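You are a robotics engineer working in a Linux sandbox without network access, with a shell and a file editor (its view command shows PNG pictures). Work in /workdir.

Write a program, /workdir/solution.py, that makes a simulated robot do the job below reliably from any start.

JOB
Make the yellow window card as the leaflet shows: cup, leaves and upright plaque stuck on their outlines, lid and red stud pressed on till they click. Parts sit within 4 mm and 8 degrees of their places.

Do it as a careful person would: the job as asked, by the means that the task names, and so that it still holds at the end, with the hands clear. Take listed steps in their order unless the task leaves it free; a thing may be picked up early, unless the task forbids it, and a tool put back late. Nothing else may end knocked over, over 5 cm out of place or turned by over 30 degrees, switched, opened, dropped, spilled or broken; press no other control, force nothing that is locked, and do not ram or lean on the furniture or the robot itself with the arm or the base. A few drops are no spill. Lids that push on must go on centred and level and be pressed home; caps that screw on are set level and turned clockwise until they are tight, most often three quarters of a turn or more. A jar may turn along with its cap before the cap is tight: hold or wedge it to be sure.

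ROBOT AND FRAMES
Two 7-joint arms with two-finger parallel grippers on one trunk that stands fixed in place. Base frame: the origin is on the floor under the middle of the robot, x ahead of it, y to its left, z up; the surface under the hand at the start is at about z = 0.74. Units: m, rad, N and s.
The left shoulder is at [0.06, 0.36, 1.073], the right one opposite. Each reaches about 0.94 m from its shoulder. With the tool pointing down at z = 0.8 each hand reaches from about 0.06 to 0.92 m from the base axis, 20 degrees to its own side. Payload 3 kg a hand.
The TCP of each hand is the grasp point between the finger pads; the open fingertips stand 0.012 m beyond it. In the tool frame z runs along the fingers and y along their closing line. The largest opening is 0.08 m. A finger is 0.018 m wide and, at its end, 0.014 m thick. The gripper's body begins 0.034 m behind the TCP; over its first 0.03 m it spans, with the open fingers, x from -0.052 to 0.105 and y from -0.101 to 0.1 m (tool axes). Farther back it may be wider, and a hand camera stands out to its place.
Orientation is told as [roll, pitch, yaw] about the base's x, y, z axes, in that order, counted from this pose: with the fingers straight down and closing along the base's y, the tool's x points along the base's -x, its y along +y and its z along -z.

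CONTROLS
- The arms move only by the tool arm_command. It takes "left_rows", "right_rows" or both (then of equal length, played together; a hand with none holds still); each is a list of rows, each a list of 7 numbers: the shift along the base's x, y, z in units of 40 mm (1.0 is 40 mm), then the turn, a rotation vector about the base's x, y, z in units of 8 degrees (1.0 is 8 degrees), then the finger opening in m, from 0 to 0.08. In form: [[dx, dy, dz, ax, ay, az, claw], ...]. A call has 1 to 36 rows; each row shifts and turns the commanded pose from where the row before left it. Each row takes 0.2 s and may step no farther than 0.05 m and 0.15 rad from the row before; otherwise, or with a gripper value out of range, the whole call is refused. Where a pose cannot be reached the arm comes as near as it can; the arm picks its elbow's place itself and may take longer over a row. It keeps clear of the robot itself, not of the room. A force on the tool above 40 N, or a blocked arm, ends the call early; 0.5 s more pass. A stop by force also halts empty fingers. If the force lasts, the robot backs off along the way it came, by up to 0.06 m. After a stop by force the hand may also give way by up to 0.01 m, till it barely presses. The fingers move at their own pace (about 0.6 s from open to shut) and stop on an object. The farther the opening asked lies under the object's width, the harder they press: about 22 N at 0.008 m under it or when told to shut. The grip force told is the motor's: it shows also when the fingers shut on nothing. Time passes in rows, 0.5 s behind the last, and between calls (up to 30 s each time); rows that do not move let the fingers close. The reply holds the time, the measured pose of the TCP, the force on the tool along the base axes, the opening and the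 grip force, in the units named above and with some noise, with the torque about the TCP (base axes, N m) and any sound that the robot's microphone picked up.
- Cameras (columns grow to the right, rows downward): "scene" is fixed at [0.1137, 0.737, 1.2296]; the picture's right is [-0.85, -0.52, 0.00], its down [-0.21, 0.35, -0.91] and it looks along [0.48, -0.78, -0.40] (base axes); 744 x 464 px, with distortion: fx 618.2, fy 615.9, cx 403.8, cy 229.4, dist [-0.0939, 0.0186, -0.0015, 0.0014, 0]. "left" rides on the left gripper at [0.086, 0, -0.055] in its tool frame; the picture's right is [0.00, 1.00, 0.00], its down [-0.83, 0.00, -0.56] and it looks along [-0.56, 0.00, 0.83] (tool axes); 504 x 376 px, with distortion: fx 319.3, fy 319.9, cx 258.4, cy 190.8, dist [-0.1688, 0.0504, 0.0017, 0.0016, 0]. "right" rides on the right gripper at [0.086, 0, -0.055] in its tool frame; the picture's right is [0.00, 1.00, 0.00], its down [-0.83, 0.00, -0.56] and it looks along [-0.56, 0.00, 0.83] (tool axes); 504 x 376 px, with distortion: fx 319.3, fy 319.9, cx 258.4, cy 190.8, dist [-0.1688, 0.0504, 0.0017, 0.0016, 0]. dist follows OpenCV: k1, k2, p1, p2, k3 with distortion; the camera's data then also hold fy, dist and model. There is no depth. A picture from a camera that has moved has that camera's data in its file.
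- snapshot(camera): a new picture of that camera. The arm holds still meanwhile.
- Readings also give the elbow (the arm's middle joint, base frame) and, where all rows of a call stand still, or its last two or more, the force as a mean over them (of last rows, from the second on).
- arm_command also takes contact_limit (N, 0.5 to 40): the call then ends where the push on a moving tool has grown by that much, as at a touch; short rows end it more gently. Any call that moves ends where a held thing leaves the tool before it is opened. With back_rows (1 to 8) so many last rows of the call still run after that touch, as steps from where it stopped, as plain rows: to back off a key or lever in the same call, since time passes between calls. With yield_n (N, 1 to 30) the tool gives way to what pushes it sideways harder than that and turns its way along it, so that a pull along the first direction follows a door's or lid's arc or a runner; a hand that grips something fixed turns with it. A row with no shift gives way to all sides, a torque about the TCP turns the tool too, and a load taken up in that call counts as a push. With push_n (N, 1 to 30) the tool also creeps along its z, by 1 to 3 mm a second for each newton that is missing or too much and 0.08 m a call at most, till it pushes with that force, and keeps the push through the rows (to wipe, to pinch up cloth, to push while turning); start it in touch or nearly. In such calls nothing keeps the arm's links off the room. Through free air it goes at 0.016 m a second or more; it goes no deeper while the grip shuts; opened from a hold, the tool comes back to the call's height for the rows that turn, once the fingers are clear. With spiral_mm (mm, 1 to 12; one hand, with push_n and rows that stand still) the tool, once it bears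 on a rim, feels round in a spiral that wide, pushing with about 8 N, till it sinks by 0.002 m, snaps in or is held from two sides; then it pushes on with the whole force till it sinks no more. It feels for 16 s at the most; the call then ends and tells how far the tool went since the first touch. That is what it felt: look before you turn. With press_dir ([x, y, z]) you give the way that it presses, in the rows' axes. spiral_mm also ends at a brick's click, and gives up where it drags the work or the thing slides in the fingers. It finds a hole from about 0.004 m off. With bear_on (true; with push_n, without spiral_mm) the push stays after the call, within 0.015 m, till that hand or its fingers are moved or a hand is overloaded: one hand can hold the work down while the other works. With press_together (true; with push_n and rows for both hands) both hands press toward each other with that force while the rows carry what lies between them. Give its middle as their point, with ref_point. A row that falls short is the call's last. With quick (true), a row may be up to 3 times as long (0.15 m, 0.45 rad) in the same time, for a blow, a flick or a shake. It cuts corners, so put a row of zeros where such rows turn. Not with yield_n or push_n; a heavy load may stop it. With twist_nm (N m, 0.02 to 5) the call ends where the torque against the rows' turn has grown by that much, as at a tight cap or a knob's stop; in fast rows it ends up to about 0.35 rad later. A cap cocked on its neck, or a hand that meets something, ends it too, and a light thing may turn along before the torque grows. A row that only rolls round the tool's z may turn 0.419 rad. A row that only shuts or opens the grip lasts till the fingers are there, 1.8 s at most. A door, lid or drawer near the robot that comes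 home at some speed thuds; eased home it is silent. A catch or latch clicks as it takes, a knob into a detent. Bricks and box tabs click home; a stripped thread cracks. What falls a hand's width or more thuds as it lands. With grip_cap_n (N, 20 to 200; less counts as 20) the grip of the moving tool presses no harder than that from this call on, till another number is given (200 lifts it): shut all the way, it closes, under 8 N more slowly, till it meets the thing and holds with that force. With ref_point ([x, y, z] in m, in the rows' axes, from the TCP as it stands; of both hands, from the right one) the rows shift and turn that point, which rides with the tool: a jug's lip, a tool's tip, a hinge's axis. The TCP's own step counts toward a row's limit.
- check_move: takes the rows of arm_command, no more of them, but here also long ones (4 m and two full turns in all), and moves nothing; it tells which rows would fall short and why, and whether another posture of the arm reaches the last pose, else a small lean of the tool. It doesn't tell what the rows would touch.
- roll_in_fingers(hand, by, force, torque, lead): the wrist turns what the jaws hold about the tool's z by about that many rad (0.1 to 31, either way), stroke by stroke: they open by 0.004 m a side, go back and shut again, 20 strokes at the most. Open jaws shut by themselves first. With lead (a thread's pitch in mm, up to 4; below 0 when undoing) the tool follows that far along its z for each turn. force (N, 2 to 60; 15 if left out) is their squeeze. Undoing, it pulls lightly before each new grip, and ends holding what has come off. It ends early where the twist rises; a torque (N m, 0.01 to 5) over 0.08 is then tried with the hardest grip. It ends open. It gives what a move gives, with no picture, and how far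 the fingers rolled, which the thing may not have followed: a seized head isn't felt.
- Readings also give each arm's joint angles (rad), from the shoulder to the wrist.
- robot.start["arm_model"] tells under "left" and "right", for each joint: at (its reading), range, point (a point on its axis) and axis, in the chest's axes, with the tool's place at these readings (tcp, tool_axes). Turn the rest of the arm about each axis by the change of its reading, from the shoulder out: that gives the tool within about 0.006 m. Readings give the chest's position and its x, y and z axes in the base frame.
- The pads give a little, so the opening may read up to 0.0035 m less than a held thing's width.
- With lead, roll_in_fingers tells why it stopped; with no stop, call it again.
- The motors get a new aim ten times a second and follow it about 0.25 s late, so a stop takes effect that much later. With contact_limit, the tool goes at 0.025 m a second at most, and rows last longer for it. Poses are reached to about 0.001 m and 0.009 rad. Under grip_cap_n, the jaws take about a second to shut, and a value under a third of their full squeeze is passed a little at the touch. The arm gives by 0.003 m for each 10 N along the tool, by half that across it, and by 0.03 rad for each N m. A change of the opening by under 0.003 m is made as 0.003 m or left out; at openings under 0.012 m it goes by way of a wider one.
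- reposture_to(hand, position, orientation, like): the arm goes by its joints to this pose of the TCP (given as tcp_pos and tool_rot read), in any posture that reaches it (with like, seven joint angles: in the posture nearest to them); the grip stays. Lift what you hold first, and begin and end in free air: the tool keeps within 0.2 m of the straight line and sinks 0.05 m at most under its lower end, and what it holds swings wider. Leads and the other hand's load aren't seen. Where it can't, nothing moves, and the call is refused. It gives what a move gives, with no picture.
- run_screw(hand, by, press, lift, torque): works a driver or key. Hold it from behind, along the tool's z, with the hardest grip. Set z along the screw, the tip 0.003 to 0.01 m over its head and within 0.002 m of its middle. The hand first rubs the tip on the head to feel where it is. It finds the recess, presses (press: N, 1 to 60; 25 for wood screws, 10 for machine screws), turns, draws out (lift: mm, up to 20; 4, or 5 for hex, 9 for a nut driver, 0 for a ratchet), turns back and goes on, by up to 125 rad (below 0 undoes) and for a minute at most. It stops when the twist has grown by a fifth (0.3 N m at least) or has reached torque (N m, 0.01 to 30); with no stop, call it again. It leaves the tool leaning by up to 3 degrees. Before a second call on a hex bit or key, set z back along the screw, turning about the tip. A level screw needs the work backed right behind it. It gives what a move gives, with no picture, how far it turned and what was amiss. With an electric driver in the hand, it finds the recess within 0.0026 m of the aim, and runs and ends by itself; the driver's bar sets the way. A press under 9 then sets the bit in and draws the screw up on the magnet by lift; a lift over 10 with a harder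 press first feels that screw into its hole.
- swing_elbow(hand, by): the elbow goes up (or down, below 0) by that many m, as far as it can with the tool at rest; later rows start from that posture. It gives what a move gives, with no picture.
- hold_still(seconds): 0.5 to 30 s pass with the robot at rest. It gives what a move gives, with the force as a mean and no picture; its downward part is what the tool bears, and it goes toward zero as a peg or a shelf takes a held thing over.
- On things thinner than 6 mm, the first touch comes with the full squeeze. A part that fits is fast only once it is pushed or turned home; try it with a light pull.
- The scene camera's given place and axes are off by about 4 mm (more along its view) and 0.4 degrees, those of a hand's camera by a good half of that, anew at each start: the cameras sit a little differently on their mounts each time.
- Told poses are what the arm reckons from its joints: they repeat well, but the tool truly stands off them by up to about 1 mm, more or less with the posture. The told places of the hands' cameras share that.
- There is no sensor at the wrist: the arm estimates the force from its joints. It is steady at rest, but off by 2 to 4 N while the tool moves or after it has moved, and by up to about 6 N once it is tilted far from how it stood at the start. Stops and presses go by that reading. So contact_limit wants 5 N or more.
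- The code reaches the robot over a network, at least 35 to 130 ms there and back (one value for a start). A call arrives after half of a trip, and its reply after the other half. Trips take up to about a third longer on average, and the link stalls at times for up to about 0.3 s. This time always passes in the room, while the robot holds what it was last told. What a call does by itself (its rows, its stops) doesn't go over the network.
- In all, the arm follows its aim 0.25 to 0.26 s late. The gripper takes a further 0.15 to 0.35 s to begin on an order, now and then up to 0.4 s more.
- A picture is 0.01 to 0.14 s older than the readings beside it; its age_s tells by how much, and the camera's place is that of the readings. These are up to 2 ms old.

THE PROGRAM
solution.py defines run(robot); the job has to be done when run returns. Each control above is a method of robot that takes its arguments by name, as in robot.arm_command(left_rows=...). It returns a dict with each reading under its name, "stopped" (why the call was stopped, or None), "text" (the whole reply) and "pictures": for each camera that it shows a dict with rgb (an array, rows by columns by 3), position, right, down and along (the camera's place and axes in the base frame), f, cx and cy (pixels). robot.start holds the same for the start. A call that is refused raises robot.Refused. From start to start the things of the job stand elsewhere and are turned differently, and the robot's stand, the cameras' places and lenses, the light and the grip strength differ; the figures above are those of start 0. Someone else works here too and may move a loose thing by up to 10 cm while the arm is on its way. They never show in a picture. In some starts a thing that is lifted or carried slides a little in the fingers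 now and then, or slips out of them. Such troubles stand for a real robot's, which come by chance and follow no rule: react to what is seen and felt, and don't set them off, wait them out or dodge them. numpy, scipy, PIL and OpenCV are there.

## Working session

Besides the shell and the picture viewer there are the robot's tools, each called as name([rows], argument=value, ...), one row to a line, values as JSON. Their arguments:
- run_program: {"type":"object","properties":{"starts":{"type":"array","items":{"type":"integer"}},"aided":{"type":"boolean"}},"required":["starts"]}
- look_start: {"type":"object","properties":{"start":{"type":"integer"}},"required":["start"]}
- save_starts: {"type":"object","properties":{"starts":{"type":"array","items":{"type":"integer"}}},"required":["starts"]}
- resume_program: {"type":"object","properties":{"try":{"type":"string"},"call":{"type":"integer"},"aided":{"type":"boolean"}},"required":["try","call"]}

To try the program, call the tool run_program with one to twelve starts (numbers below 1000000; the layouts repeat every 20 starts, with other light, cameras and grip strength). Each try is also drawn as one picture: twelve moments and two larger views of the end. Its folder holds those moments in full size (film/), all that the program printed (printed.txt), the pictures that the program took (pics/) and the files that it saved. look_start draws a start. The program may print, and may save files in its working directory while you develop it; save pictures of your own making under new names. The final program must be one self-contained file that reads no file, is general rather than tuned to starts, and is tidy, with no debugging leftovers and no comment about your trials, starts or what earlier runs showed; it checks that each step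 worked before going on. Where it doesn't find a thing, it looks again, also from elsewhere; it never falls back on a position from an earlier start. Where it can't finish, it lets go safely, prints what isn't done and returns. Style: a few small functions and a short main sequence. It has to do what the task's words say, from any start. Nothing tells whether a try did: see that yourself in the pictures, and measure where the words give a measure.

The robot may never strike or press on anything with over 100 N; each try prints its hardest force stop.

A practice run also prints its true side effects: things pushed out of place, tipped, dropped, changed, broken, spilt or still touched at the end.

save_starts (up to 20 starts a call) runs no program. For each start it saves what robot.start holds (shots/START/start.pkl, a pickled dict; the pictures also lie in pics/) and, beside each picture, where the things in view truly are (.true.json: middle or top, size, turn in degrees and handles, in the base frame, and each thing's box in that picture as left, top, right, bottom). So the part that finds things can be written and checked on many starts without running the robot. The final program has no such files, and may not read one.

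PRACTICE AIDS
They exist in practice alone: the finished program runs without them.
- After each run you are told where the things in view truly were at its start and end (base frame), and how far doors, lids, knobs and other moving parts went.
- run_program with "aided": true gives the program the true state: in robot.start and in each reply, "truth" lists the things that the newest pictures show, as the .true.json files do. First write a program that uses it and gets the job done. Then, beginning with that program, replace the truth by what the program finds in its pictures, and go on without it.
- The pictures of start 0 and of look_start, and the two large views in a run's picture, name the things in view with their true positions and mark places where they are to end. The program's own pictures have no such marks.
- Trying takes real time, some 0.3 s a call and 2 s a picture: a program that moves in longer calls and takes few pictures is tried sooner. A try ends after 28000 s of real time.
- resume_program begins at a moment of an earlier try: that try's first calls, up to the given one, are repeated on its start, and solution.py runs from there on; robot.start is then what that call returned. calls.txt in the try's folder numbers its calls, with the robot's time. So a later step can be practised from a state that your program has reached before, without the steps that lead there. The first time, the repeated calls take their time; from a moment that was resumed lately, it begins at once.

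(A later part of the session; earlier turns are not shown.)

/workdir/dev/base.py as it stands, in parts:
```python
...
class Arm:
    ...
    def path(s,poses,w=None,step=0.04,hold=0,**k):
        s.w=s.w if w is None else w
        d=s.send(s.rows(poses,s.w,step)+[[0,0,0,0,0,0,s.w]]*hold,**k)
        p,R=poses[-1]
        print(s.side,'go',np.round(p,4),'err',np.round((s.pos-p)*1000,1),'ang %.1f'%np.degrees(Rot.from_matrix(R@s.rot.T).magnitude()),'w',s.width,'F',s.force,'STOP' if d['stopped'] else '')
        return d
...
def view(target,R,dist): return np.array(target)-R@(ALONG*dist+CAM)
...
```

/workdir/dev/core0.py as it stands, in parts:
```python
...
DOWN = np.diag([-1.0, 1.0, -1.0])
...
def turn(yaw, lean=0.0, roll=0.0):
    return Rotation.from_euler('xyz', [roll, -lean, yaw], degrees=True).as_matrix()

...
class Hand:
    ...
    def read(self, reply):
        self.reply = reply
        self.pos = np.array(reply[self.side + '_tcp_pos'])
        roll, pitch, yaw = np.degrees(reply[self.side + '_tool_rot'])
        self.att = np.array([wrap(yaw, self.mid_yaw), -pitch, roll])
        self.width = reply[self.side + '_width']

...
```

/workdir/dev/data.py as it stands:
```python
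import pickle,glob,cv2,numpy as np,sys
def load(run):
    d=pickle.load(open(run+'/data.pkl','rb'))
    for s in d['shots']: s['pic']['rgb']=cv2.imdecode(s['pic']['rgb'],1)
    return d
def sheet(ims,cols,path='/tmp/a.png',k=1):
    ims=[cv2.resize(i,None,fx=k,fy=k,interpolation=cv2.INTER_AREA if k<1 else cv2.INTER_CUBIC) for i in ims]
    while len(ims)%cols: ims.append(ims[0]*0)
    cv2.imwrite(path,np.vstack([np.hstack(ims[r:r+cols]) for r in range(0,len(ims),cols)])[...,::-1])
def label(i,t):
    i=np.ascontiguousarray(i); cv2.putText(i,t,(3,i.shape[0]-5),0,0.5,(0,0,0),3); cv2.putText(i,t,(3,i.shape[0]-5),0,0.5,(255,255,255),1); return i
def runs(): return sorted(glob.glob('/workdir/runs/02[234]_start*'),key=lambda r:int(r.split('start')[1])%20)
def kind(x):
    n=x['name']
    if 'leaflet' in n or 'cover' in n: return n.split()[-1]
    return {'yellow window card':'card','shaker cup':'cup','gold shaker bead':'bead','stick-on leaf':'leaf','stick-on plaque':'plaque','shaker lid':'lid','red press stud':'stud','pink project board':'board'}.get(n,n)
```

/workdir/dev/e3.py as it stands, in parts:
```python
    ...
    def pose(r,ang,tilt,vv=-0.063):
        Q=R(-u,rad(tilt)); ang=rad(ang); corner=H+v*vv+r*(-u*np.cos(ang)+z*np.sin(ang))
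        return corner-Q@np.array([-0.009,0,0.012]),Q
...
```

View /tmp/a.png

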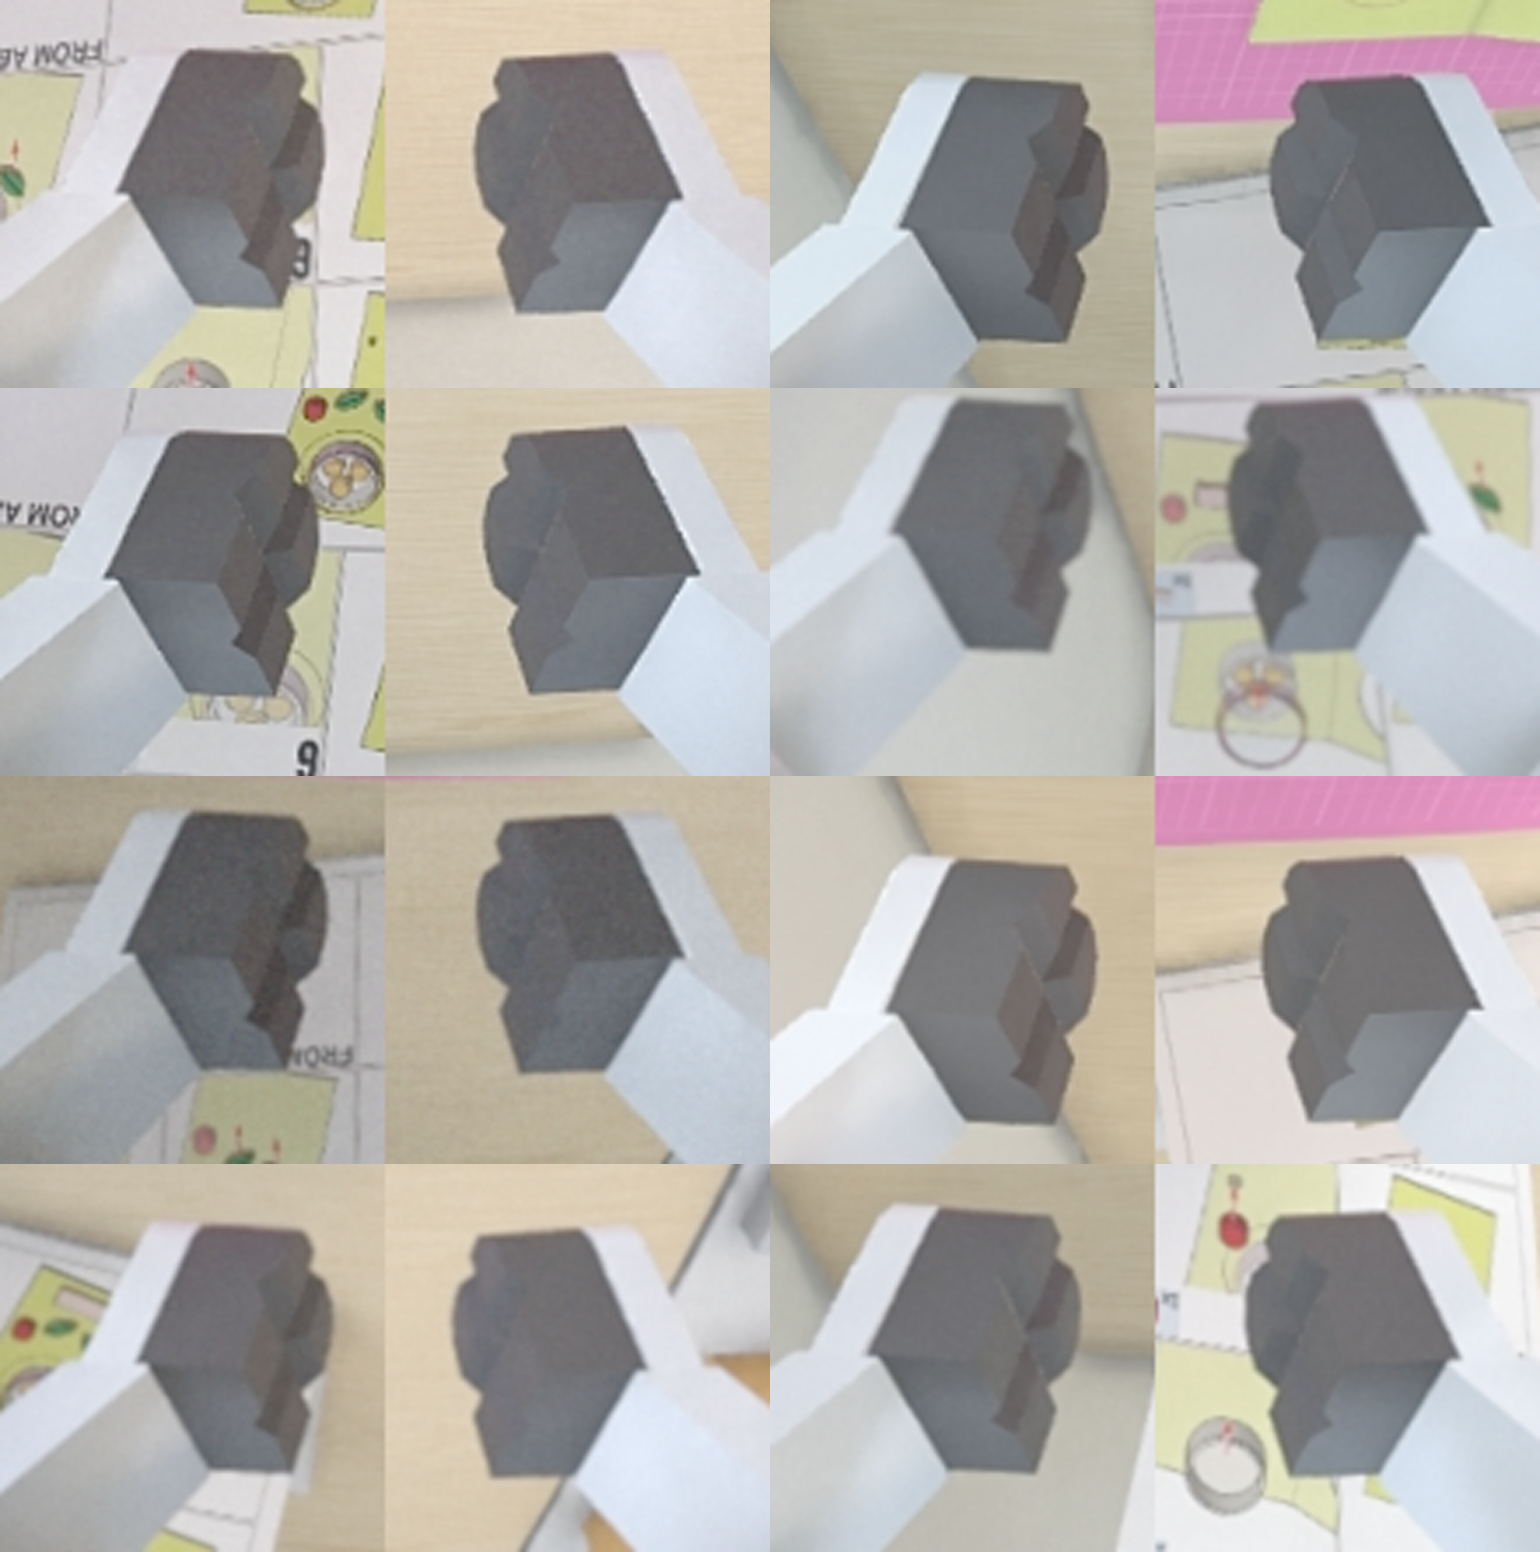

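```bash
cd /workdir; cat > /tmp/s.py <<'E'
import sys; sys.path.insert(0,'/workdir/dev')
from data import *; from vis import Cam
from core0 import *
np.set_printoptions(precision=2,suppress=True,linewidth=150)
for r in runs()[:3]:
    d=load(r)
    for side in('left','right'):
        v=[]
        for s in d['shots']:
            if s['side']!=side: continue
            c=Cam(s['pic']); R=turn(*s['att'])@DOWN
            v.append([*((c.p-s['pos'])@R*1000),*np.degrees((R.T@c.R)[[0,2],0]),np.degrees(np.arctan2(-(R.T@c.R)[0,2],(R.T@c.R)[2,2]))])
        v=np.array(v); print(r[-3:],side,v[0],v[1:].mean(0),v[1:].std(0))
print({k:v for k,v in d['shots'][5]['pic'].items() if k!='rgb'}); print(d['shots'][7]['truth'][0]); print(d['shots'][7]['pos'])
for x in d['things']: print(kind(x),{k:v for k,v in x.items() if k not in('name','box')})
E
python /tmp/s.py | cut -c1-330
```

```text
100 left [ 85.71  -0.27 -54.73   0.02   0.06  34.25] [ 85.68   0.11 -54.58  -0.04   0.12  34.23] [0.4  0.49 0.43 0.05 0.04 0.06]
100 right [ 85.7   -0.3  -53.9   -0.02   0.14  34.25] [ 85.79  -0.48 -54.02  -0.02   0.07  34.18] [0.25 0.39 0.2  0.03 0.07 0.05]
rt1 left [ 85.6    0.   -54.4    0.03  -0.01  34.28] [ 85.66   0.07 -54.74   0.02   0.01  34.27] [0.25 0.22 0.2  0.03 0.06 0.04]
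rt1 right [ 86.6   -0.3  -53.8    0.05   0.02  34.21] [ 86.75   0.18 -53.73  -0.     0.02  34.26] [0.42 0.52 0.1  0.04 0.03 0.06]
102 left [ 85.6   -0.2  -54.6   -0.09   0.    34.19] [ 85.45  -0.03 -54.71  -0.1   -0.    34.17] [0.14 0.32 0.27 0.05 0.05 0.04]
102 right [ 85.8    0.47 -54.2   -0.13  -0.02  34.18] [ 85.55   0.58 -54.15  -0.09   0.01  34.18] [0.35 0.27 0.35 0.05 0.06 0.05]
{'position': array([ 0.5 , -0.23,  1.11]), 'right': array([0., 1., 0.]), 'down': array([ 0.99, -0.  ,  0.1 ]), 'along': array([ 0.1 ,  0.  , -0.99]), 'f': 319.3, 'cx': 258.4, 'cy': 190.8, 'fy': 319.9, 'dist': array([-0.17,  0.05,  0.  ,  0.  ,  0.  ]), 'model': 'radial', 'age_s': 0.108}
{'name': 'yellow window card', 'centre': [0.683, 0.053, 0.754], 'size': [0.1, 0.15, 0.008], 'yaw': 125.0, 'tilt': 0, 'foot_top_z': [0.75, 0.758]}
[0.7  0.39 0.84]
card {'centre': [0.683, 0.053, 0.754], 'size': [0.1, 0.15, 0.008], 'yaw': 125.0, 'tilt': 0, 'foot_top_z': [0.75, 0.758]}
cup {'centre': [0.696, 0.394, 0.758], 'size': [0.048, 0.048, 0.016], 'yaw': -10.0, 'tilt': 0, 'foot_top_z': [0.75, 0.766]}
bead {'centre': [0.862, 0.366, 0.754], 'size': [0.016, 0.016, 0.009], 'yaw': 59.0, 'tilt': 0, 'foot_top_z': [0.75, 0.759]}
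bead {'centre': [0.767, 0.312, 0.754], 'size': [0.016, 0.016, 0.009], 'yaw': -109.0, 'tilt': 0, 'foot_top_z': [0.75, 0.759]}
bead {'centre': [0.755, 0.19, 0.754], 'size': [0.016, 0.016, 0.009], 'yaw': -44.0, 'tilt': 0, 'foot_top_z': [0.75, 0.759]}
leaf {'centre': [0.83, -0.135, 0.761], 'size': [0.027, 0.013, 0.005], 'yaw': -90.0, 'tilt': 0, 'foot_top_z': [0.758, 0.763]}
leaf {'centre': [0.83, -0.205, 0.761], 'size': [0.027, 0.013, 0.005], 'yaw': -90.0, 'tilt': 0, 'foot_top_z': [0.758, 0.763]}
plaque {'centre': [0.75, -0.17, 0.761], 'size': [0.056, 0.016, 0.005], 'yaw': -90.0, 'tilt': 0, 'foot_top_z': [0.758, 0.763]}
lid {'centre': [0.593, 0.242, 0.755], 'size': [0.056, 0.056, 0.01], 'yaw': -97.0, 'tilt': 0, 'foot_top_z': [0.75, 0.759]}
stud {'centre': [0.675, -0.213, 0.755], 'size': [0.017, 0.017, 0.01], 'yaw': -146.0, 'tilt': 0, 'foot_top_z': [0.75, 0.76]}
board {'centre': [0.74, 0.065, 0.749], 'size': [0.8, 0.32, 0.018], 'yaw': -90.0, 'tilt': 0, 'foot_top_z': [0.74, 0.758]}
cover {'centre': [0.747, -0.023, 0.76], 'handles': [[0.764, -0.062, 0.768]], 'moves': 'turns', 'axis': [-0.82, -0.57, 0.0], 'pivot': [0.712, 0.012, 0.751], 'now': 11.0, 'shut_open': [180.0, 0.0]}
leaflet {'centre': [1.058, 0.085, 0.873], 'size': [0.42, 0.193, 0.265], 'yaw': -79.0, 'tilt': 0, 'foot_top_z': [0.74, 1.005]}
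pack of backing boards {'centre': [0.9, 0.755, 0.749], 'size': [0.21, 0.13, 0.018], 'yaw': -2.0, 'tilt': 0, 'foot_top_z': [0.74, 0.758]}
```

```bash
cd /workdir; for r in runs/006* runs/01[2-6]*; do echo $r $(ls $r/pics | grep -v json | grep -v scene | tr '\n' ' '); done; cat dev/mont.py
```

```text
runs/006_start0 000_left.png 000_right.png 046_left.png 057_left.png 063_left.png
runs/012_start0 077_right.png 090_left.png 102_left.png
runs/013_start0 114_right.png 118_right.png 120_right.png 122_right.png 125_right.png 135_right.png
runs/014_start0 139_right.png 147_right.png 150_right.png 160_right.png 164_right.png 175_right.png 178_right.png 184_right.png 192_right.png
runs/015_start0
runs/016_start0 127_right.png
import cv2,glob,numpy as np,sys,os
# usage: mont.py run cols scale [names...]
run=glob.glob('/workdir/runs/'+sys.argv[1]+'*')[0]; cols=int(sys.argv[2]); k=float(sys.argv[3])
fs=[f for n in sys.argv[4:] for f in sorted(glob.glob(f'{run}/pics/{n}.png'))]
ims=[]
for f in fs:
    i=cv2.imread(f)
    if 'scene' not in f: i=cv2.rotate(i,cv2.ROTATE_180)
    else: i=cv2.resize(i,(504,314)); i=np.vstack([i,np.zeros((62,504,3),np.uint8)])
    i=cv2.resize(i,None,fx=k,fy=k,interpolation=cv2.INTER_CUBIC if k>1 else cv2.INTER_AREA)
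    cv2.putText(i,os.path.basename(f)[:-4],(5,i.shape[0]-8),0,0.6,(255,255,255),2); ims.append(i)
while len(ims)%cols: ims.append(ims[0]*0)
cv2.imwrite('/tmp/a.png',np.vstack([np.hstack(ims[r:r+cols]) for r in range(0,len(ims),cols)]))
```

```bash
cd /workdir; cat > /tmp/s.py <<'E'
import sys; sys.path.insert(0,'/workdir/dev')
from data import *; from vis import Cam
from core0 import *
np.set_printoptions(precision=1,suppress=True,linewidth=150)
d=load(runs()[0]); s=d['shots'][0]; c=Cam(s['pic']); R=turn(*s['att'])@DOWN
L=[(190,50,9),(297,54,9),(303,70,9),(298,92,9),(320,115,0),(324,160,-4),(318,195,-9),(291,222,-9),(296,240,-9),(281,308,-9),(196,304,-9),(133,196,9),(118,190,9)]
Rr=[(617,54,9),(502,59,9),(495,78,9),(499,97,9),(479,120,0),(475,160,-4),(481,195,-9),(505,224,-9),(498,248,-9),(518,313,-9),(606,310,-9),(671,203,9),(683,197,9)]
for a,b in zip(L,Rr):
    o=[]
    for (u,v,x),u0 in((a,50),(b,350-110)):
        r=c.ray([[u0+u/3.5-.36,265+v/3.5-.36]])[0]@R; e=(c.p-s['pos'])@R
        o.append((e+r*(x/1000-e[0])/r[0])*1000)
    print(*o)
E
python /tmp/s.py
```

```text
[  9.  -49.2   8.6] [ 9.  49.1  8.3]
[  9.  -39.    8.6] [ 9.  38.2  8.3]
[  9.  -37.9   6.9] [ 9.  37.   6.2]
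[  9.  -37.6   4.5] [ 9.  36.7  4.1]
[  0.  -39.    8.8] [ 0.  38.3  8.5]
[ -4.  -39.    6.6] [-4.  38.4  6.8]
[ -9.  -40.6   6. ] [-9.  40.1  6.2]
[ -9.  -42.5   2.9] [-9.  41.6  2.9]
[ -9.  -41.4   1. ] [-9.  40.1  0.4]
[ -9.  -40.9  -6. ] [-9.  40.1 -6.2]
[ -9.  -49.   -6.2] [-9.  48.4 -6.4]
[  9.  -48.4  -6.7] [ 9.  47.8 -7. ]
[  9.  -49.9  -6.2] [ 9.  49.1 -6.6]
```

```bash
cd /workdir; cat > dev/see0.py <<'E'
import cv2
import numpy as np
from scipy.spatial.transform import Rotation

def frame(position, axes=np.eye(3)):
    out = np.eye(4); out[:3, :3], out[:3, 3] = axes, position
    return out

def carry(pose, points):
    return np.asarray(points, float) @ pose[:3, :3].T + pose[:3, 3]

def nudge(pose, step):
    return pose @ frame(step[:3] / 1000, Rotation.from_rotvec(step[3:], degrees=True).as_matrix())

class View:
    def __init__(self, picture, mount=np.eye(4)):
        axes = np.array([picture['right'], picture['down'], picture['along']]).T
        self.pose = frame(picture['position'], axes) @ mount
        self.eye = self.pose[:3, 3]
        self.picture = picture
        rgb = cv2.GaussianBlur(picture['rgb'].astype(np.float32), (0, 0), 0.6) + 4
        r, g, b = cv2.split(rgb / rgb.sum(2, keepdims=True))
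        self.tone = {'warm': r - b, 'green': g - r, 'yellow': 2 * g - r - b,
                     'white': np.log(rgb.min(2)), 'dark': -rgb.max(2) / 255}

    def pixels(self, points):
        p = self.picture
        q = (points - self.eye) @ self.pose[:3, :3]
        x, y = np.moveaxis(np.clip(q[..., :2] / np.maximum(q[..., 2:], 1e-3), -2, 2), -1, 0)
        k1, k2, p1, p2, k3 = p['dist']
        rr = x * x + y * y
        gain = 1 + rr * (k1 + rr * (k2 + rr * k3))
        return np.stack([p['cx'] + p['f'] * (x * gain + 2 * p1 * x * y + p2 * (rr + 2 * x * x)),
                         p['cy'] + p['fy'] * (y * gain + 2 * p2 * x * y + p1 * (rr + 2 * y * y))], -1)

def sample(image, pixels):
    return cv2.remap(image, pixels.astype(np.float32), None, cv2.INTER_LINEAR, borderValue=np.nan)

def segments(corners, step=0.002):
    corners = np.array(corners, float)
    points = np.vstack([np.linspace(a, b, int(np.linalg.norm(b - a) / step) + 1, endpoint=False)
                        for a, b in zip(corners, corners[1:])] + [corners[-1]])
    return np.stack([points[:-1], points[1:]], 1)

def fit(view, tone, contrast, outline, pose, spread, reaches=(10, 5, 2.5, 2.5), debug=None):
    step, spread = np.zeros(6), np.array(spread, float)
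    for reach in reaches:
        local = outline(carry(np.linalg.inv(nudge(pose, step)), view.eye))
        ends = view.pixels(carry(nudge(pose, step), local))
        normal = (ends[:, 1] - ends[:, 0])[:, ::-1] * [-1, 1]
        normal /= np.linalg.norm(normal, axis=1, keepdims=True) + 1e-9
        offsets = np.arange(-reach - 1.25, reach + 1.3, 0.125)
        profile = sample(view.tone[tone], ends.mean(1)[:, None] + offsets[:, None] * normal[:, None])
        drop = np.nan_to_num(profile[:, :-20] - profile[:, 20:]) / contrast
        peak = np.maximum(drop - 0.8 * drop.max(1, keepdims=True), 0) + 1e-9
        best = drop.argmax(1)
        peak *= np.abs(np.arange(drop.shape[1]) - best[:, None]) < 12
        found = (peak * offsets[10:-10]).sum(1) / peak.sum(1)
        edge = ends.mean(1) + found[:, None] * normal
        strong = (drop.max(1) > 1) & (best > 0) & (best < drop.shape[1] - 1)
        def miss(s):
            return ((view.pixels(carry(nudge(pose, s), local.mean(1))) - edge) * normal).sum(1)
        slope = np.stack([miss(step + 0.01 * e) - miss(step) for e in np.eye(6)], 1) * 100
        for slack in (reach / 2, reach / 3, reach / 4, reach / 5):
            error = miss(step)
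            weight = strong / (1 + (error / slack) ** 2) ** 2 / slack ** 2 / 4
            step = step - np.linalg.solve(slope.T * weight @ slope + np.diag(spread ** -2),
                                          slope.T * weight @ error + step / spread ** 2)
    if debug is not None: debug.update(edge=edge, strong=strong, error=miss(step), local=local, step=step, normal=normal, drop=drop.max(1))
    return nudge(pose, step), np.mean(strong & (np.abs(miss(step)) < 1.2))
E
cat > /tmp/s.py <<'E'
import sys; sys.path.insert(0,'/workdir/dev')
from data import *; from see0 import *
from core0 import *
np.set_printoptions(precision=2,suppress=True,linewidth=150)
PAD=np.array([[9,49.1,8.4],[9,38.6,8.4],[9,37.4,6.5],[9,37.1,4.3],[0,38.6,8.6],[-4,38.7,6.7],[-9,40.3,6.1],[-9,42,2.9],[-9,40.7,.7],[-9,40.5,-6.1],[-9,48.7,-6.3],[9,48.1,-6.8],[9,49.5,-6.4],[9,49.1,8.4]])/1000
pads=np.vstack([segments(PAD),segments(PAD[::-1]*[1,-1,1])])
ims=[];S=[];E=[]
for r in runs():
    d=load(r)
    for s in d['shots'][:2]:
        st=[]
        for s2 in [s]+[x for x in d['shots'] if x['side']==s['side'] and x['label'] in('survey','card')]:
            v=View(s2['pic']); D={}
            tool=v.pose@np.linalg.inv(frame([.086,0,-.055],np.array([[0,1,0],[-.8268,0,-.5625],[-.5625,0,.8268]]).T))
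            p,q=fit(v,'dark',0.06,lambda e:pads,tool,[3,3,3,.25,.25,.25],(16,8,4,2.5,2.5),debug=D); st.append(D['step']); E.append(np.where(D['strong'],D['error'],np.nan))
        S.append(np.mean(st,0))
        if len(S)<9: print(r[-3:],s['side'],st[0],np.std(st,0),round(q,2))
print(np.mean(S,0),np.std(S,0)); print(np.nanmedian(E,0))
E
python /tmp/s.py
```

```text
100 left [ 0.56 -0.07 -0.35 -0.11 -0.01  0.06] [0.02 0.01 0.01 0.01 0.   0.  ] 0.93
100 right [ 0.45  2.07 -3.08  0.04 -0.01 -0.  ] [0.02 0.01 0.01 0.01 0.01 0.01] 0.82
rt1 left [ 2.88  0.06 -1.2   0.08  0.01 -0.1 ] [0.02 0.01 0.01 0.01 0.   0.  ] 0.87
rt1 right [ 1.75 -1.    3.54  0.07  0.02 -0.09] [0.03 0.02 0.02 0.01 0.01 0.02] 1.0
102 left [ 1.29  0.22  0.68 -0.09  0.    0.07] [0.02 0.01 0.01 0.   0.01 0.01] 0.98
102 right [ 0.34  1.07 -3.62  0.11  0.01 -0.03] [0.01 0.02 0.01 0.01 0.01 0.01] 0.86
103 left [-3.67 -0.8   1.84 -0.1   0.01  0.11] [0.02 0.01 0.01 0.   0.   0.  ] 1.0
103 right [ 2.48 -0.65 -1.39 -0.   -0.01  0.01] [0.02 0.03 0.01 0.02 0.01 0.01] 0.94
[ 0.56 -0.09  0.28  0.01  0.01 -0.01] [1.69 1.37 2.02 0.08 0.02 0.06]
[-0.34 -0.36 -0.28 -0.16 -0.03  0.11  0.19 -0.08 -0.86 -0.85 -0.29  0.07 -0.19 -0.51 -0.64 -0.28 -0.4  -0.8  -0.63 -0.51 -0.54 -0.24 -1.18 -0.93
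 -0.23 -0.32 -1.19 -0.95 -0.8  -0.58 -0.14 -0.14 -0.22 -0.18 -0.19  0.1   0.07  0.06  0.   -0.03 -0.06 -0.09 -0.14 -0.15 -0.19 -0.29  0.16  0.01
 -0.13 -0.23 -0.36 -0.51 -0.62 -0.41 -0.43 -0.6  -0.49 -0.39 -0.27 -0.15 -0.04  0.09 -0.34 -0.18 -0.13 -0.11 -0.06 -0.05 -0.02  0.03  0.01  0.06
  0.1  -0.3  -0.34 -0.26 -0.27 -0.24 -0.71 -0.92 -1.1  -1.23 -0.31 -0.19 -1.09 -1.22 -0.25 -0.54 -0.5  -0.61 -0.8  -0.35 -0.2  -0.53 -0.43 -0.13
  0.02 -0.38 -0.92 -0.99 -0.18  0.18  0.14  0.02 -0.09 -0.21 -0.3  -0.33]
```

```bash
cd /workdir; cat > dev/models0.py <<'E'
from see0 import *
PAD=np.array([[9,49.1,8.4],[9,38.6,8.4],[9,37.4,6.5],[9,37.1,4.3],[0,38.6,8.6],[-4,38.7,6.7],[-9,40.3,6.1],[-9,42,2.9],[-9,40.7,.7],[-9,40.5,-6.1],[-9,48.7,-6.3],[9,48.1,-6.8],[9,49.5,-6.4],[9,49.1,8.4]])/1000
CAM=frame([.086,0,-.055],np.array([[0,1,0],[-.8268,0,-.5625],[-.5625,0,.8268]]).T)
def mount_of(pic,PAD=PAD,debug=None):
    v=View(pic); tool=v.pose@np.linalg.inv(CAM)
    pads=np.vstack([segments(PAD),segments(PAD[::-1]*[1,-1,1])])
    p,q=fit(v,'dark',0.06,lambda e:pads,tool,[3,3,3,.25,.25,.25],(16,8,4,2.5,2.5),debug=debug)
    return np.linalg.inv(CAM)@np.linalg.inv(p)@v.pose,q
def circle(r,z,n=48):
    a=np.linspace(0,2*np.pi,n+1); return segments(np.c_[r*np.cos(a),r*np.sin(a),z+0*a],1)
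def drum(r,top,foot=0.0):
    def outline(eye):
        s=circle(r,top); s[s[:,0,:2]@eye[:2]>r*r,:,2]=foot
        return s
    return outline
def box(a,b,z,step=.002): return segments([[a,b,z],[-a,b,z],[-a,-b,z],[a,-b,z],[a,b,z]],step)
def leaf(L=.0135,W=.0065,z=.005):
    t=np.linspace(1,-1,21); h=np.c_[L*t,W*(1-t*t),z+0*t]
    return np.vstack([segments(h,1),segments(h*[-1,-1,1],1)])
E
cat > /tmp/s.py <<'E'
import sys; sys.path.insert(0,'/workdir/dev')
from data import *; from models0 import *
from core0 import turn
np.set_printoptions(precision=2,suppress=True,linewidth=150)
M={'cup':('white',.15,lambda e:np.vstack([drum(.024,.016)(e),circle(.0212,.016)[:,::-1]]),0),
 'lid':('green',.025,lambda e:circle(.0252,.0095),0),'bead':('warm',.06,drum(.008,.008,.0005),0),'stud':('warm',.06,drum(.0085,.0085),0),
 'leaf':('green',.08,lambda e:leaf(),0),'plaque':('white',.15,lambda e:box(.008,.028,.005),90)}
res={}; ims=[]
for ir,r in enumerate(runs()):
    d=load(r); mt={s['side']:mount_of(s['pic'])[0] for s in d['shots'][:2]}
    for i,s in enumerate(d['shots']):
        k=s['label']
        if k not in M: continue
        x=min([t for t in s['truth'] if kind(t)==k],key=lambda t:np.linalg.norm(np.array(t['centre'])-s['thing']['centre']),default=None)
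        if x is None or x['tilt']>2 or np.linalg.norm(np.array(x['centre'])-s['thing']['centre'])>.003 or abs(s['att'][1])>3: continue
        v=View(s['pic'],mt[s['side']]); tone,con,ol,dy=M[k]; near=d['shots'][i-1]['label']==k and d['shots'][i-1]['thing'] is s['thing']
        p0=frame([*x['centre'][:2],x['foot_top_z'][0]],turn(x['yaw']+dy if k in('leaf','plaque') else 0))
        o=[]
        for sz in(.01,5):
            D={}; p,q=fit(v,tone,con,ol,p0,[5,5,sz,.01,.01,8 if k in('leaf','plaque') else .01],debug=D)
            o+=[*((p[:3,3]-p0[:3,3])@turn(s['att'][0])*1000),D['step'][5],q]
            if sz<1 and near and ir in(3,4,5):
                c=v.pixels(p[:3,3]); h=80 if k in('cup','lid','plaque') else 40; z=150/h
                im=cv2.warpAffine(s['pic']['rgb'],np.array([[z,0,150-z*c[0]],[0,z,150-z*(c[1]+h/6)]]),(300,300),flags=cv2.INTER_CUBIC)
                for e in v.pixels(carry(p,D['local'].mean(1))): cv2.circle(im,tuple(np.round((e-c-[0,h/6])*z+150).astype(int).tolist()),1,(0,0,255),-1)
                if k!='bead' or d['shots'][i+1]['label']=='bead': ims.append(im)
        res.setdefault((k,near),[]).append(o)
for k,v in sorted(res.items()):
    v=np.array(v); print(k,len(v),'\n  mean',v.mean(0),'\n  std ',v.std(0))
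sheet(ims,6)
E
python /tmp/s.py
```

```text
('bead', False) 35 
  mean [ 1.14 -0.09 -0.    0.    0.79  2.6  -0.07 -2.84  0.    0.92] 
  std  [0.5  0.6  0.   0.   0.14 0.77 0.61 1.47 0.   0.09]
('bead', True) 33 
  mean [ 0.86  0.19 -0.    0.    0.53  5.6   0.19 -5.27  0.    0.98] 
  std  [0.65 0.47 0.   0.   0.04 0.73 0.51 0.96 0.   0.08]
('cup', False) 19 
  mean [ 0.13  0.05 -0.    0.    0.94  0.32  0.06 -0.28  0.    0.97] 
  std  [0.69 0.64 0.   0.   0.08 0.45 0.65 0.54 0.   0.04]
('cup', True) 19 
  mean [ 0.56  0.13 -0.    0.    0.89  0.71  0.15 -0.15  0.    0.91] 
  std  [0.77 0.53 0.   0.   0.08 0.54 0.54 0.56 0.   0.07]
('leaf', False) 20 
  mean [ 0.37 -0.25  0.    0.16  1.   -0.81 -0.25  1.9   0.12  1.  ] 
  std  [0.89 0.53 0.   0.33 0.   0.65 0.53 0.45 0.3  0.  ]
('leaf', True) 20 
  mean [ 0.53 -0.19  0.    0.21  1.   -0.37 -0.19  1.03  0.22  1.  ] 
  std  [1.08 0.51 0.   0.17 0.   0.73 0.51 0.63 0.19 0.  ]
('lid', False) 19 
  mean [ 0.14 -0.13 -0.    0.    0.5   2.98  0.2  -4.61  0.    0.92] 
  std  [0.91 0.99 0.   0.   0.06 1.2  0.84 1.51 0.   0.1 ]
('lid', True) 19 
  mean [ 0.89  0.05 -0.    0.    0.6   2.35  0.27 -1.92  0.    0.95] 
  std  [0.67 0.62 0.   0.   0.14 0.25 0.66 0.64 0.   0.08]
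('plaque', False) 20 
  mean [-0.01  0.08  0.   -0.04  0.98 -0.44  0.11  0.7  -0.08  0.98] 
  std  [0.76 0.83 0.   0.16 0.06 0.79 0.85 0.54 0.15 0.06]
('plaque', True) 20 
  mean [-0.12  0.22  0.   -0.06  0.98 -0.31  0.22  0.23 -0.07  0.99] 
  std  [0.74 0.67 0.   0.12 0.03 0.68 0.69 0.39 0.12 0.02]
('stud', False) 19 
  mean [ 0.39 -0.07 -0.    0.    0.61  3.08  0.04 -5.39  0.    0.92] 
  std  [0.64 0.75 0.   0.   0.07 1.1  0.81 1.27 0.   0.15]
('stud', True) 19 
  mean [ 0.53  0.1  -0.    0.    0.49  4.33  0.2  -4.97  0.    0.97] 
  std  [0.9  0.61 0.   0.   0.03 0.87 0.64 0.94 0.   0.11]
```

View /tmp/a.png

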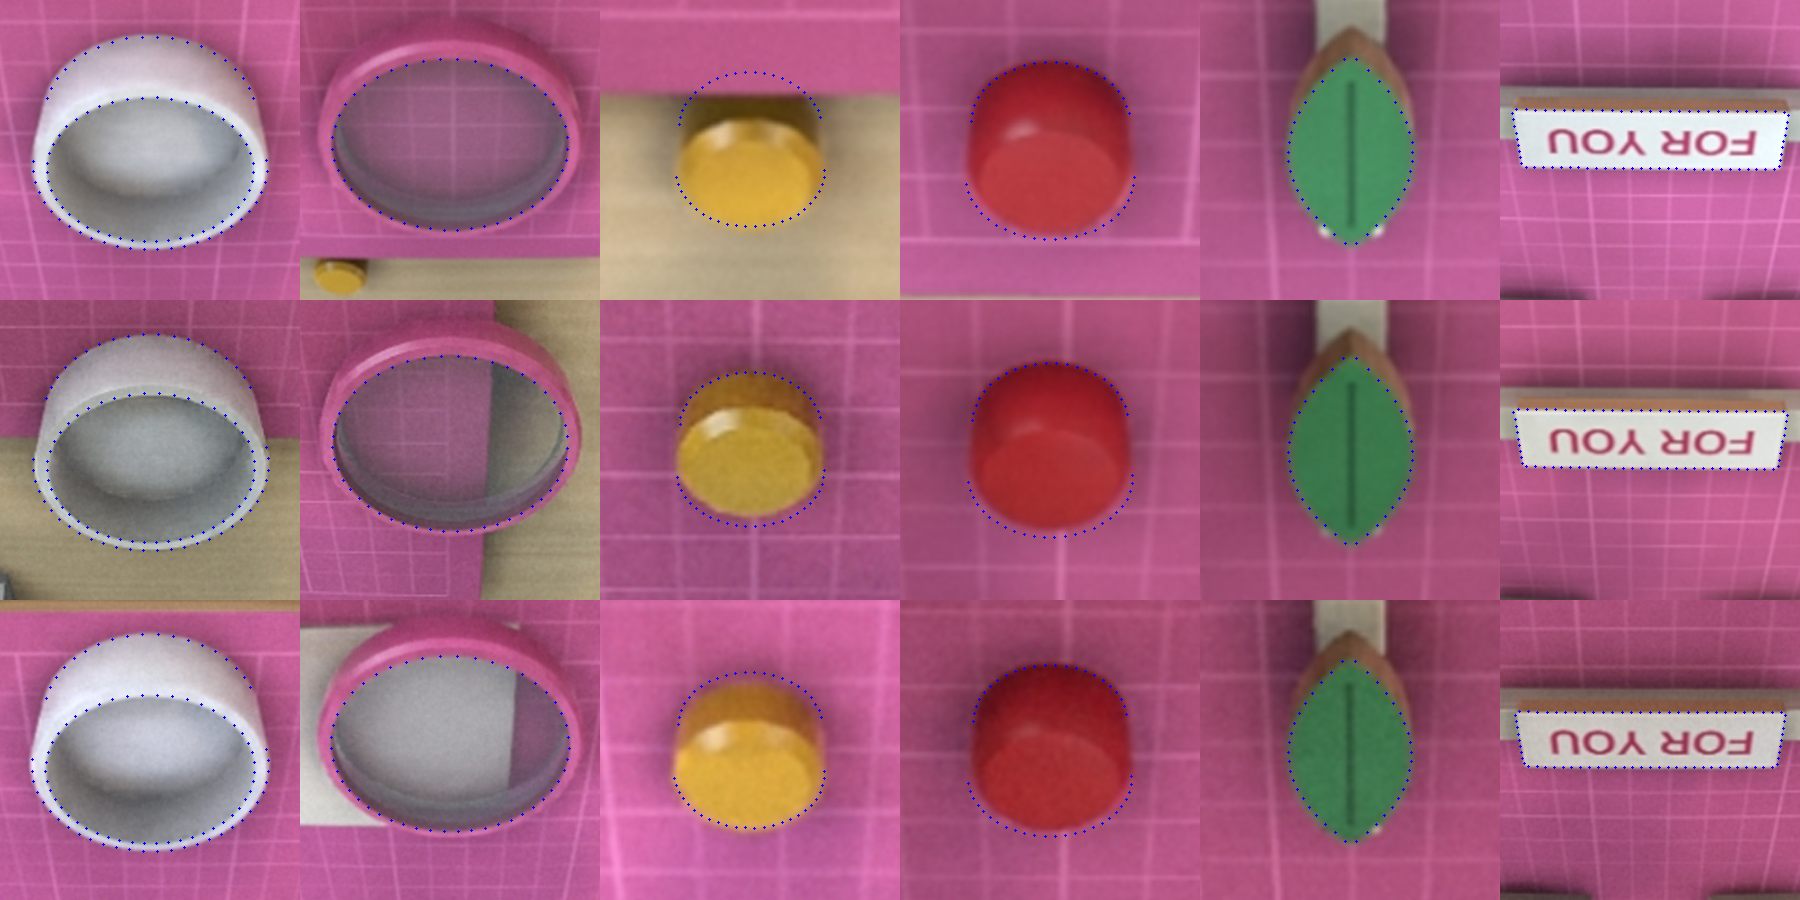

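```bash
cd /workdir; cat > /tmp/s.py <<'E'
import sys; sys.path.insert(0,'/workdir/dev')
from data import *; from models0 import *
from core0 import turn
from scipy.optimize import least_squares
np.set_printoptions(precision=2,suppress=True,linewidth=150)
DD=[load(r) for r in runs()]
# refine the pad polygon
P=np.array([[9,49.1,8.4],[9,38.6,8.4],[9,37.2,6.2],[9,37.1,4.3],[0,38.6,8.6],[-4,38.7,6.7],[-9,40.3,6.1],[-9,42,2.9],[-9,40.7,.7],[-9,40.5,-6.1],[-9,48.7,-6.3],[9,48.1,-6.8],[9,49.5,-6.4]])/1000
def pads(P,cnt=None):
    Q=np.vstack([P,P[:1]]); cnt=cnt or [int(np.linalg.norm(b-a)/.002)+1 for a,b in zip(Q,Q[1:])]
    pts=np.vstack([np.linspace(a,b,n,endpoint=False) for a,b,n in zip(Q,Q[1:],cnt)]+[Q[-1]]); s=np.stack([pts[:-1],pts[1:]],1)
    return np.vstack([s,s[::-1,::-1]*[1,-1,1]]),cnt
for it in range(2):
    obs=[]; S,cnt=pads(P)
    for d in DD:
        for s in d['shots'][:2]:
            v=View(s['pic']); D={}; p,q=fit(v,'dark',.06,lambda e:S,v.pose@np.linalg.inv(CAM),[3,3,3,.25,.25,.25],(16,8,4,2.5,2.5),debug=D); obs.append((v,p,D))
    def f(x):
        S2=pads(P+np.c_[np.zeros(len(P)),x.reshape(-1,2)]/1000,cnt)[0]
        return np.concatenate([(((v.pixels(carry(p,S2.mean(1)))-D['edge'])*D['normal']).sum(1))[D['strong']] for v,p,D in obs]+[x*1.0])
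    x=least_squares(f,np.zeros(2*len(P)),loss='soft_l1',f_scale=.3).x; print(np.std(f(x*0)),np.std(f(x)))
    P=P+np.c_[np.zeros(len(P)),x.reshape(-1,2)]/1000
print((P*1000).round(1).tolist()); PAD=np.vstack([P,P[:1]])
def cases(k):
  for d in DD:
    mt=d.setdefault('mt',None) or {s['side']:mount_of(s['pic'],PAD)[0] for s in d['shots'][:2]}; d['mt']=mt
    for i,s in enumerate(d['shots']):
        if k!=s['label']: continue
        x=min([t for t in s['truth'] if kind(t)==k],key=lambda t:np.linalg.norm(np.array(t['centre'])-s['thing']['centre']),default=None)
        if x is None or x['tilt']>2 or np.linalg.norm(np.array(x['centre'])-s['thing']['centre'])>.003 or abs(s['att'][1])>3 or x['foot_top_z'][0]<.749: continue
        yield View(s['pic'],mt[s['side']]),frame([*x['centre'][:2],x['foot_top_z'][0]],turn(x['yaw']+90*(k=='plaque') if k in('leaf','plaque') else 0)),s
M={'cup':('white',.15,lambda a:lambda e:np.vstack([drum(a[0],a[1],a[2])(e),circle(a[3],a[1])[:,::-1]]),[24,16,0,21.2]),
 'lid':('green',.025,lambda a:lambda e:circle(a[0],a[1]),[24.6,9.5]),'bead':('warm',.06,lambda a:drum(*a),[7.7,7.8,.8]),'stud':('warm',.06,lambda a:drum(*a),[8.2,8,.3]),
 'leaf':('green',.08,lambda a:lambda e:leaf(*a),[13.5,6.5,5]),'plaque':('white',.15,lambda a:lambda e:box(*a,step=.00213),[8,28,5])}
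for k,(tone,con,mk,a0) in M.items():
    C=list(cases(k)); a=np.array(a0,float); obs=[]
    for v,p0,s in C:
        D={}; p,q=fit(v,tone,con,mk(a/1000),p0,[5,5,.01,.01,.01,8 if k in('leaf','plaque') else .01],debug=D); obs.append((v,p0@frame([0,0,0],p0[:3,:3].T@p[:3,:3]),D,p))
    def f(x):
        out=[]
        for v,p0,D,p in obs:
            def e(p): return ((v.pixels(carry(p,mk(x/1000)(carry(np.linalg.inv(p_),v.eye)).mean(1)))-D['edge'])*D['normal']).sum(1)[D['strong']]
            p_=p; e0=e(p0); J=np.c_[e(nudge(p0,np.eye(6)[0]))-e0,e(nudge(p0,np.eye(6)[1]))-e0]
            t=-np.linalg.solve(J.T@J+np.eye(2)*.5,J.T@e0); out+=[e0+J@t,t*.7]
        return np.concatenate(out+[(x-a)*1.])
    x=least_squares(f,a,loss='soft_l1',f_scale=.5,diff_step=None,x_scale=1).x; o=[]
    for v,p0,s in C:
        o.append([])
        for sz in(.01,5):
            p,q=fit(v,tone,con,mk(x/1000),p0,[5,5,sz,.01,.01,8 if k in('leaf','plaque') else .01]); o[-1]+=[*((p[:3,3]-p0[:3,3])@turn(s['att'][0])*1000),q]
    print(k,x,'\n  mean',np.mean(o,0),'\n  std ',np.std(o,0))
E
python /tmp/s.py
```

```text
0.44333638458443353 0.27954878495796726
0.31780814651926076 0.2892415663774607
[[9.0, 49.3, 8.6], [9.0, 38.5, 8.4], [9.0, 34.8, 2.1], [9.0, 41.4, 8.2], [0.0, 38.6, 8.9], [-4.0, 38.6, 7.4], [-9.0, 40.1, 5.1], [-9.0, 41.8, 2.6], [-9.0, 40.2, 0.3], [-9.0, 40.3, -6.2], [-9.0, 48.5, -6.4], [9.0, 47.7, -7.3], [9.0, 49.5, -6.2]]
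cup [23.85 16.49 -0.06 20.86] 
  mean [ 0.11  0.12 -0.    0.99  0.13  0.12 -0.02  0.99] 
  std  [0.58 0.58 0.   0.02 0.35 0.58 0.51 0.01]
lid [23.93 11.95] 
  mean [-1.54  0.23 -0.    0.94 -1.42  0.24 -0.22  0.95] 
  std  [0.59 0.74 0.   0.09 0.65 0.72 0.72 0.07]
bead [7.86 7.43 1.43] 
  mean [ 0.72  0.01 -0.    0.96  0.44  0.05  0.59  0.97] 
  std  [0.57 0.59 0.   0.08 1.04 0.56 1.7  0.06]
stud [8.07 8.17 0.33] 
  mean [-0.14  0.06  0.    0.98  0.01  0.06 -0.31  1.  ] 
  std  [0.72 0.75 0.   0.06 0.58 0.75 1.31 0.01]
leaf [13.63  6.58  5.22] 
  mean [ 0.28 -0.22  0.    1.    0.12 -0.22  0.27  1.  ] 
  std  [0.95 0.52 0.   0.   0.75 0.52 0.66 0.  ]
plaque [ 8.16 27.95  4.89] 
  mean [0.04 0.12 0.   0.99 0.   0.11 0.05 0.99] 
  std  [0.72 0.76 0.   0.04 0.73 0.78 0.54 0.06]
```

```bash
cd /workdir; python - <<'E'
import re
s=open('/tmp/s.py').read()
s=s.replace("P=np.array([[9,49.1,8.4],[9,38.6,8.4],[9,37.2,6.2],[9,37.1,4.3],[0,38.6,8.6],[-4,38.7,6.7],[-9,40.3,6.1],[-9,42,2.9],[-9,40.7,.7],[-9,40.5,-6.1],[-9,48.7,-6.3],[9,48.1,-6.8],[9,49.5,-6.4]])/1000",
 "P=np.array([[-9,40.2,.3],[-9,40.3,-6.2],[-9,48.5,-6.4],[9,47.7,-7.3],[9,49.5,-6.2],[9,49.3,8.6],[9,38.5,8.4]])/1000")
s=s.replace("Q=np.vstack([P,P[:1]])","Q=P").replace("PAD=np.vstack([P,P[:1]])","PAD=P").replace("[x*1.0]","[x*8.0]")
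s=s.replace("lambda a:lambda e:circle(a[0],a[1]),[24.6,9.5]","lambda a:drum(*a),[24.6,8.5,9.5]")
s=s.replace("for k,(tone,con,mk,a0) in M.items():","for k,(tone,con,mk,a0) in list(M.items())[:4]:")
open('/tmp/s.py','w').write(s)
E
python /tmp/s.py
```

```text
0.23593547041789256 0.23133075957492238
0.19767375036715495 0.1952573795775178
[[-9.0, 40.2, 0.3], [-9.0, 40.3, -6.2], [-9.0, 48.5, -6.4], [9.0, 48.2, -6.8], [9.0, 49.5, -6.6], [9.0, 49.3, 8.6], [9.0, 38.5, 8.4]]
cup [23.86 16.48 -0.07 20.86] 
  mean [ 0.09  0.12 -0.    0.99  0.11  0.13 -0.03  0.99] 
  std  [0.59 0.58 0.   0.02 0.35 0.58 0.5  0.01]
lid [24.08 11.44 11.97] 
  mean [-1.37  0.21 -0.    0.93 -1.35  0.24 -0.06  0.94] 
  std  [0.58 0.74 0.   0.1  0.7  0.72 0.79 0.06]
bead [7.86 7.4  1.4 ] 
  mean [ 0.71  0.01 -0.    0.96  0.43  0.06  0.59  0.97] 
  std  [0.57 0.59 0.   0.08 1.03 0.57 1.69 0.06]
stud [8.07 8.16 0.31] 
  mean [-0.15  0.06  0.    0.98  0.    0.06 -0.31  1.  ] 
  std  [0.73 0.75 0.   0.06 0.57 0.76 1.3  0.01]
```

```bash
cd /workdir; sed -i 's/^PAD=.*/PAD=np.array([[-9,40.2,.3],[-9,40.3,-6.2],[-9,48.5,-6.4],[9,48.2,-6.8],[9,49.5,-6.6],[9,49.3,8.6],[9,38.5,8.4]])\/1000/' dev/models0.py; cat > /tmp/s2.py <<'E'
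import sys; sys.path.insert(0,'/workdir/dev')
from data import *; from models0 import *
from core0 import turn
ims=[]
for r in [runs()[i] for i in(0,3,5,16)]:
    d=load(r); mt={s['side']:mount_of(s['pic'])[0] for s in d['shots'][:2]}
    s=[s for s in d['shots'] if s['label']=='lid'][1]; x=s['thing']; v=View(s['pic'],mt['left'])
    p0=frame([*x['centre'][:2],x['foot_top_z'][0]]); D={}
    p,q=fit(v,'green',.025,drum(.0245,.0095,.0095),p0,[5,5,.01,.01,.01,.01],debug=D)
    c=v.pixels(p[:3,3]); h=75; z=300/h
    A=np.array([[z,0,300-z*c[0]],[0,z,230-z*(c[1]+h/6)]])
    im=cv2.warpAffine(s['pic']['rgb'],A,(600,460),flags=cv2.INTER_CUBIC)
    t=cv2.warpAffine(np.clip((v.tone['green']+.32)*800,0,255).astype(np.uint8),A,(600,460),flags=cv2.INTER_CUBIC); t=np.dstack([t]*3)
    for e in D['edge']: cv2.circle(t,tuple(np.round(A@[*e,1]).astype(int).tolist()),2,(255,0,0),-1)
    for e in v.pixels(carry(p0,np.vstack([circle(.0245,.0095)[:,0],drum(.028,.008)(carry(np.linalg.inv(p0),v.eye))[:,0]]))): cv2.circle(im,tuple(np.round(A@[*e,1]).astype(int).tolist()),1,(0,0,255),-1)
    ims+=[im,t]
sheet(ims,4,k=.8)
E
python /tmp/s2.py
```

```text
(no output)
```

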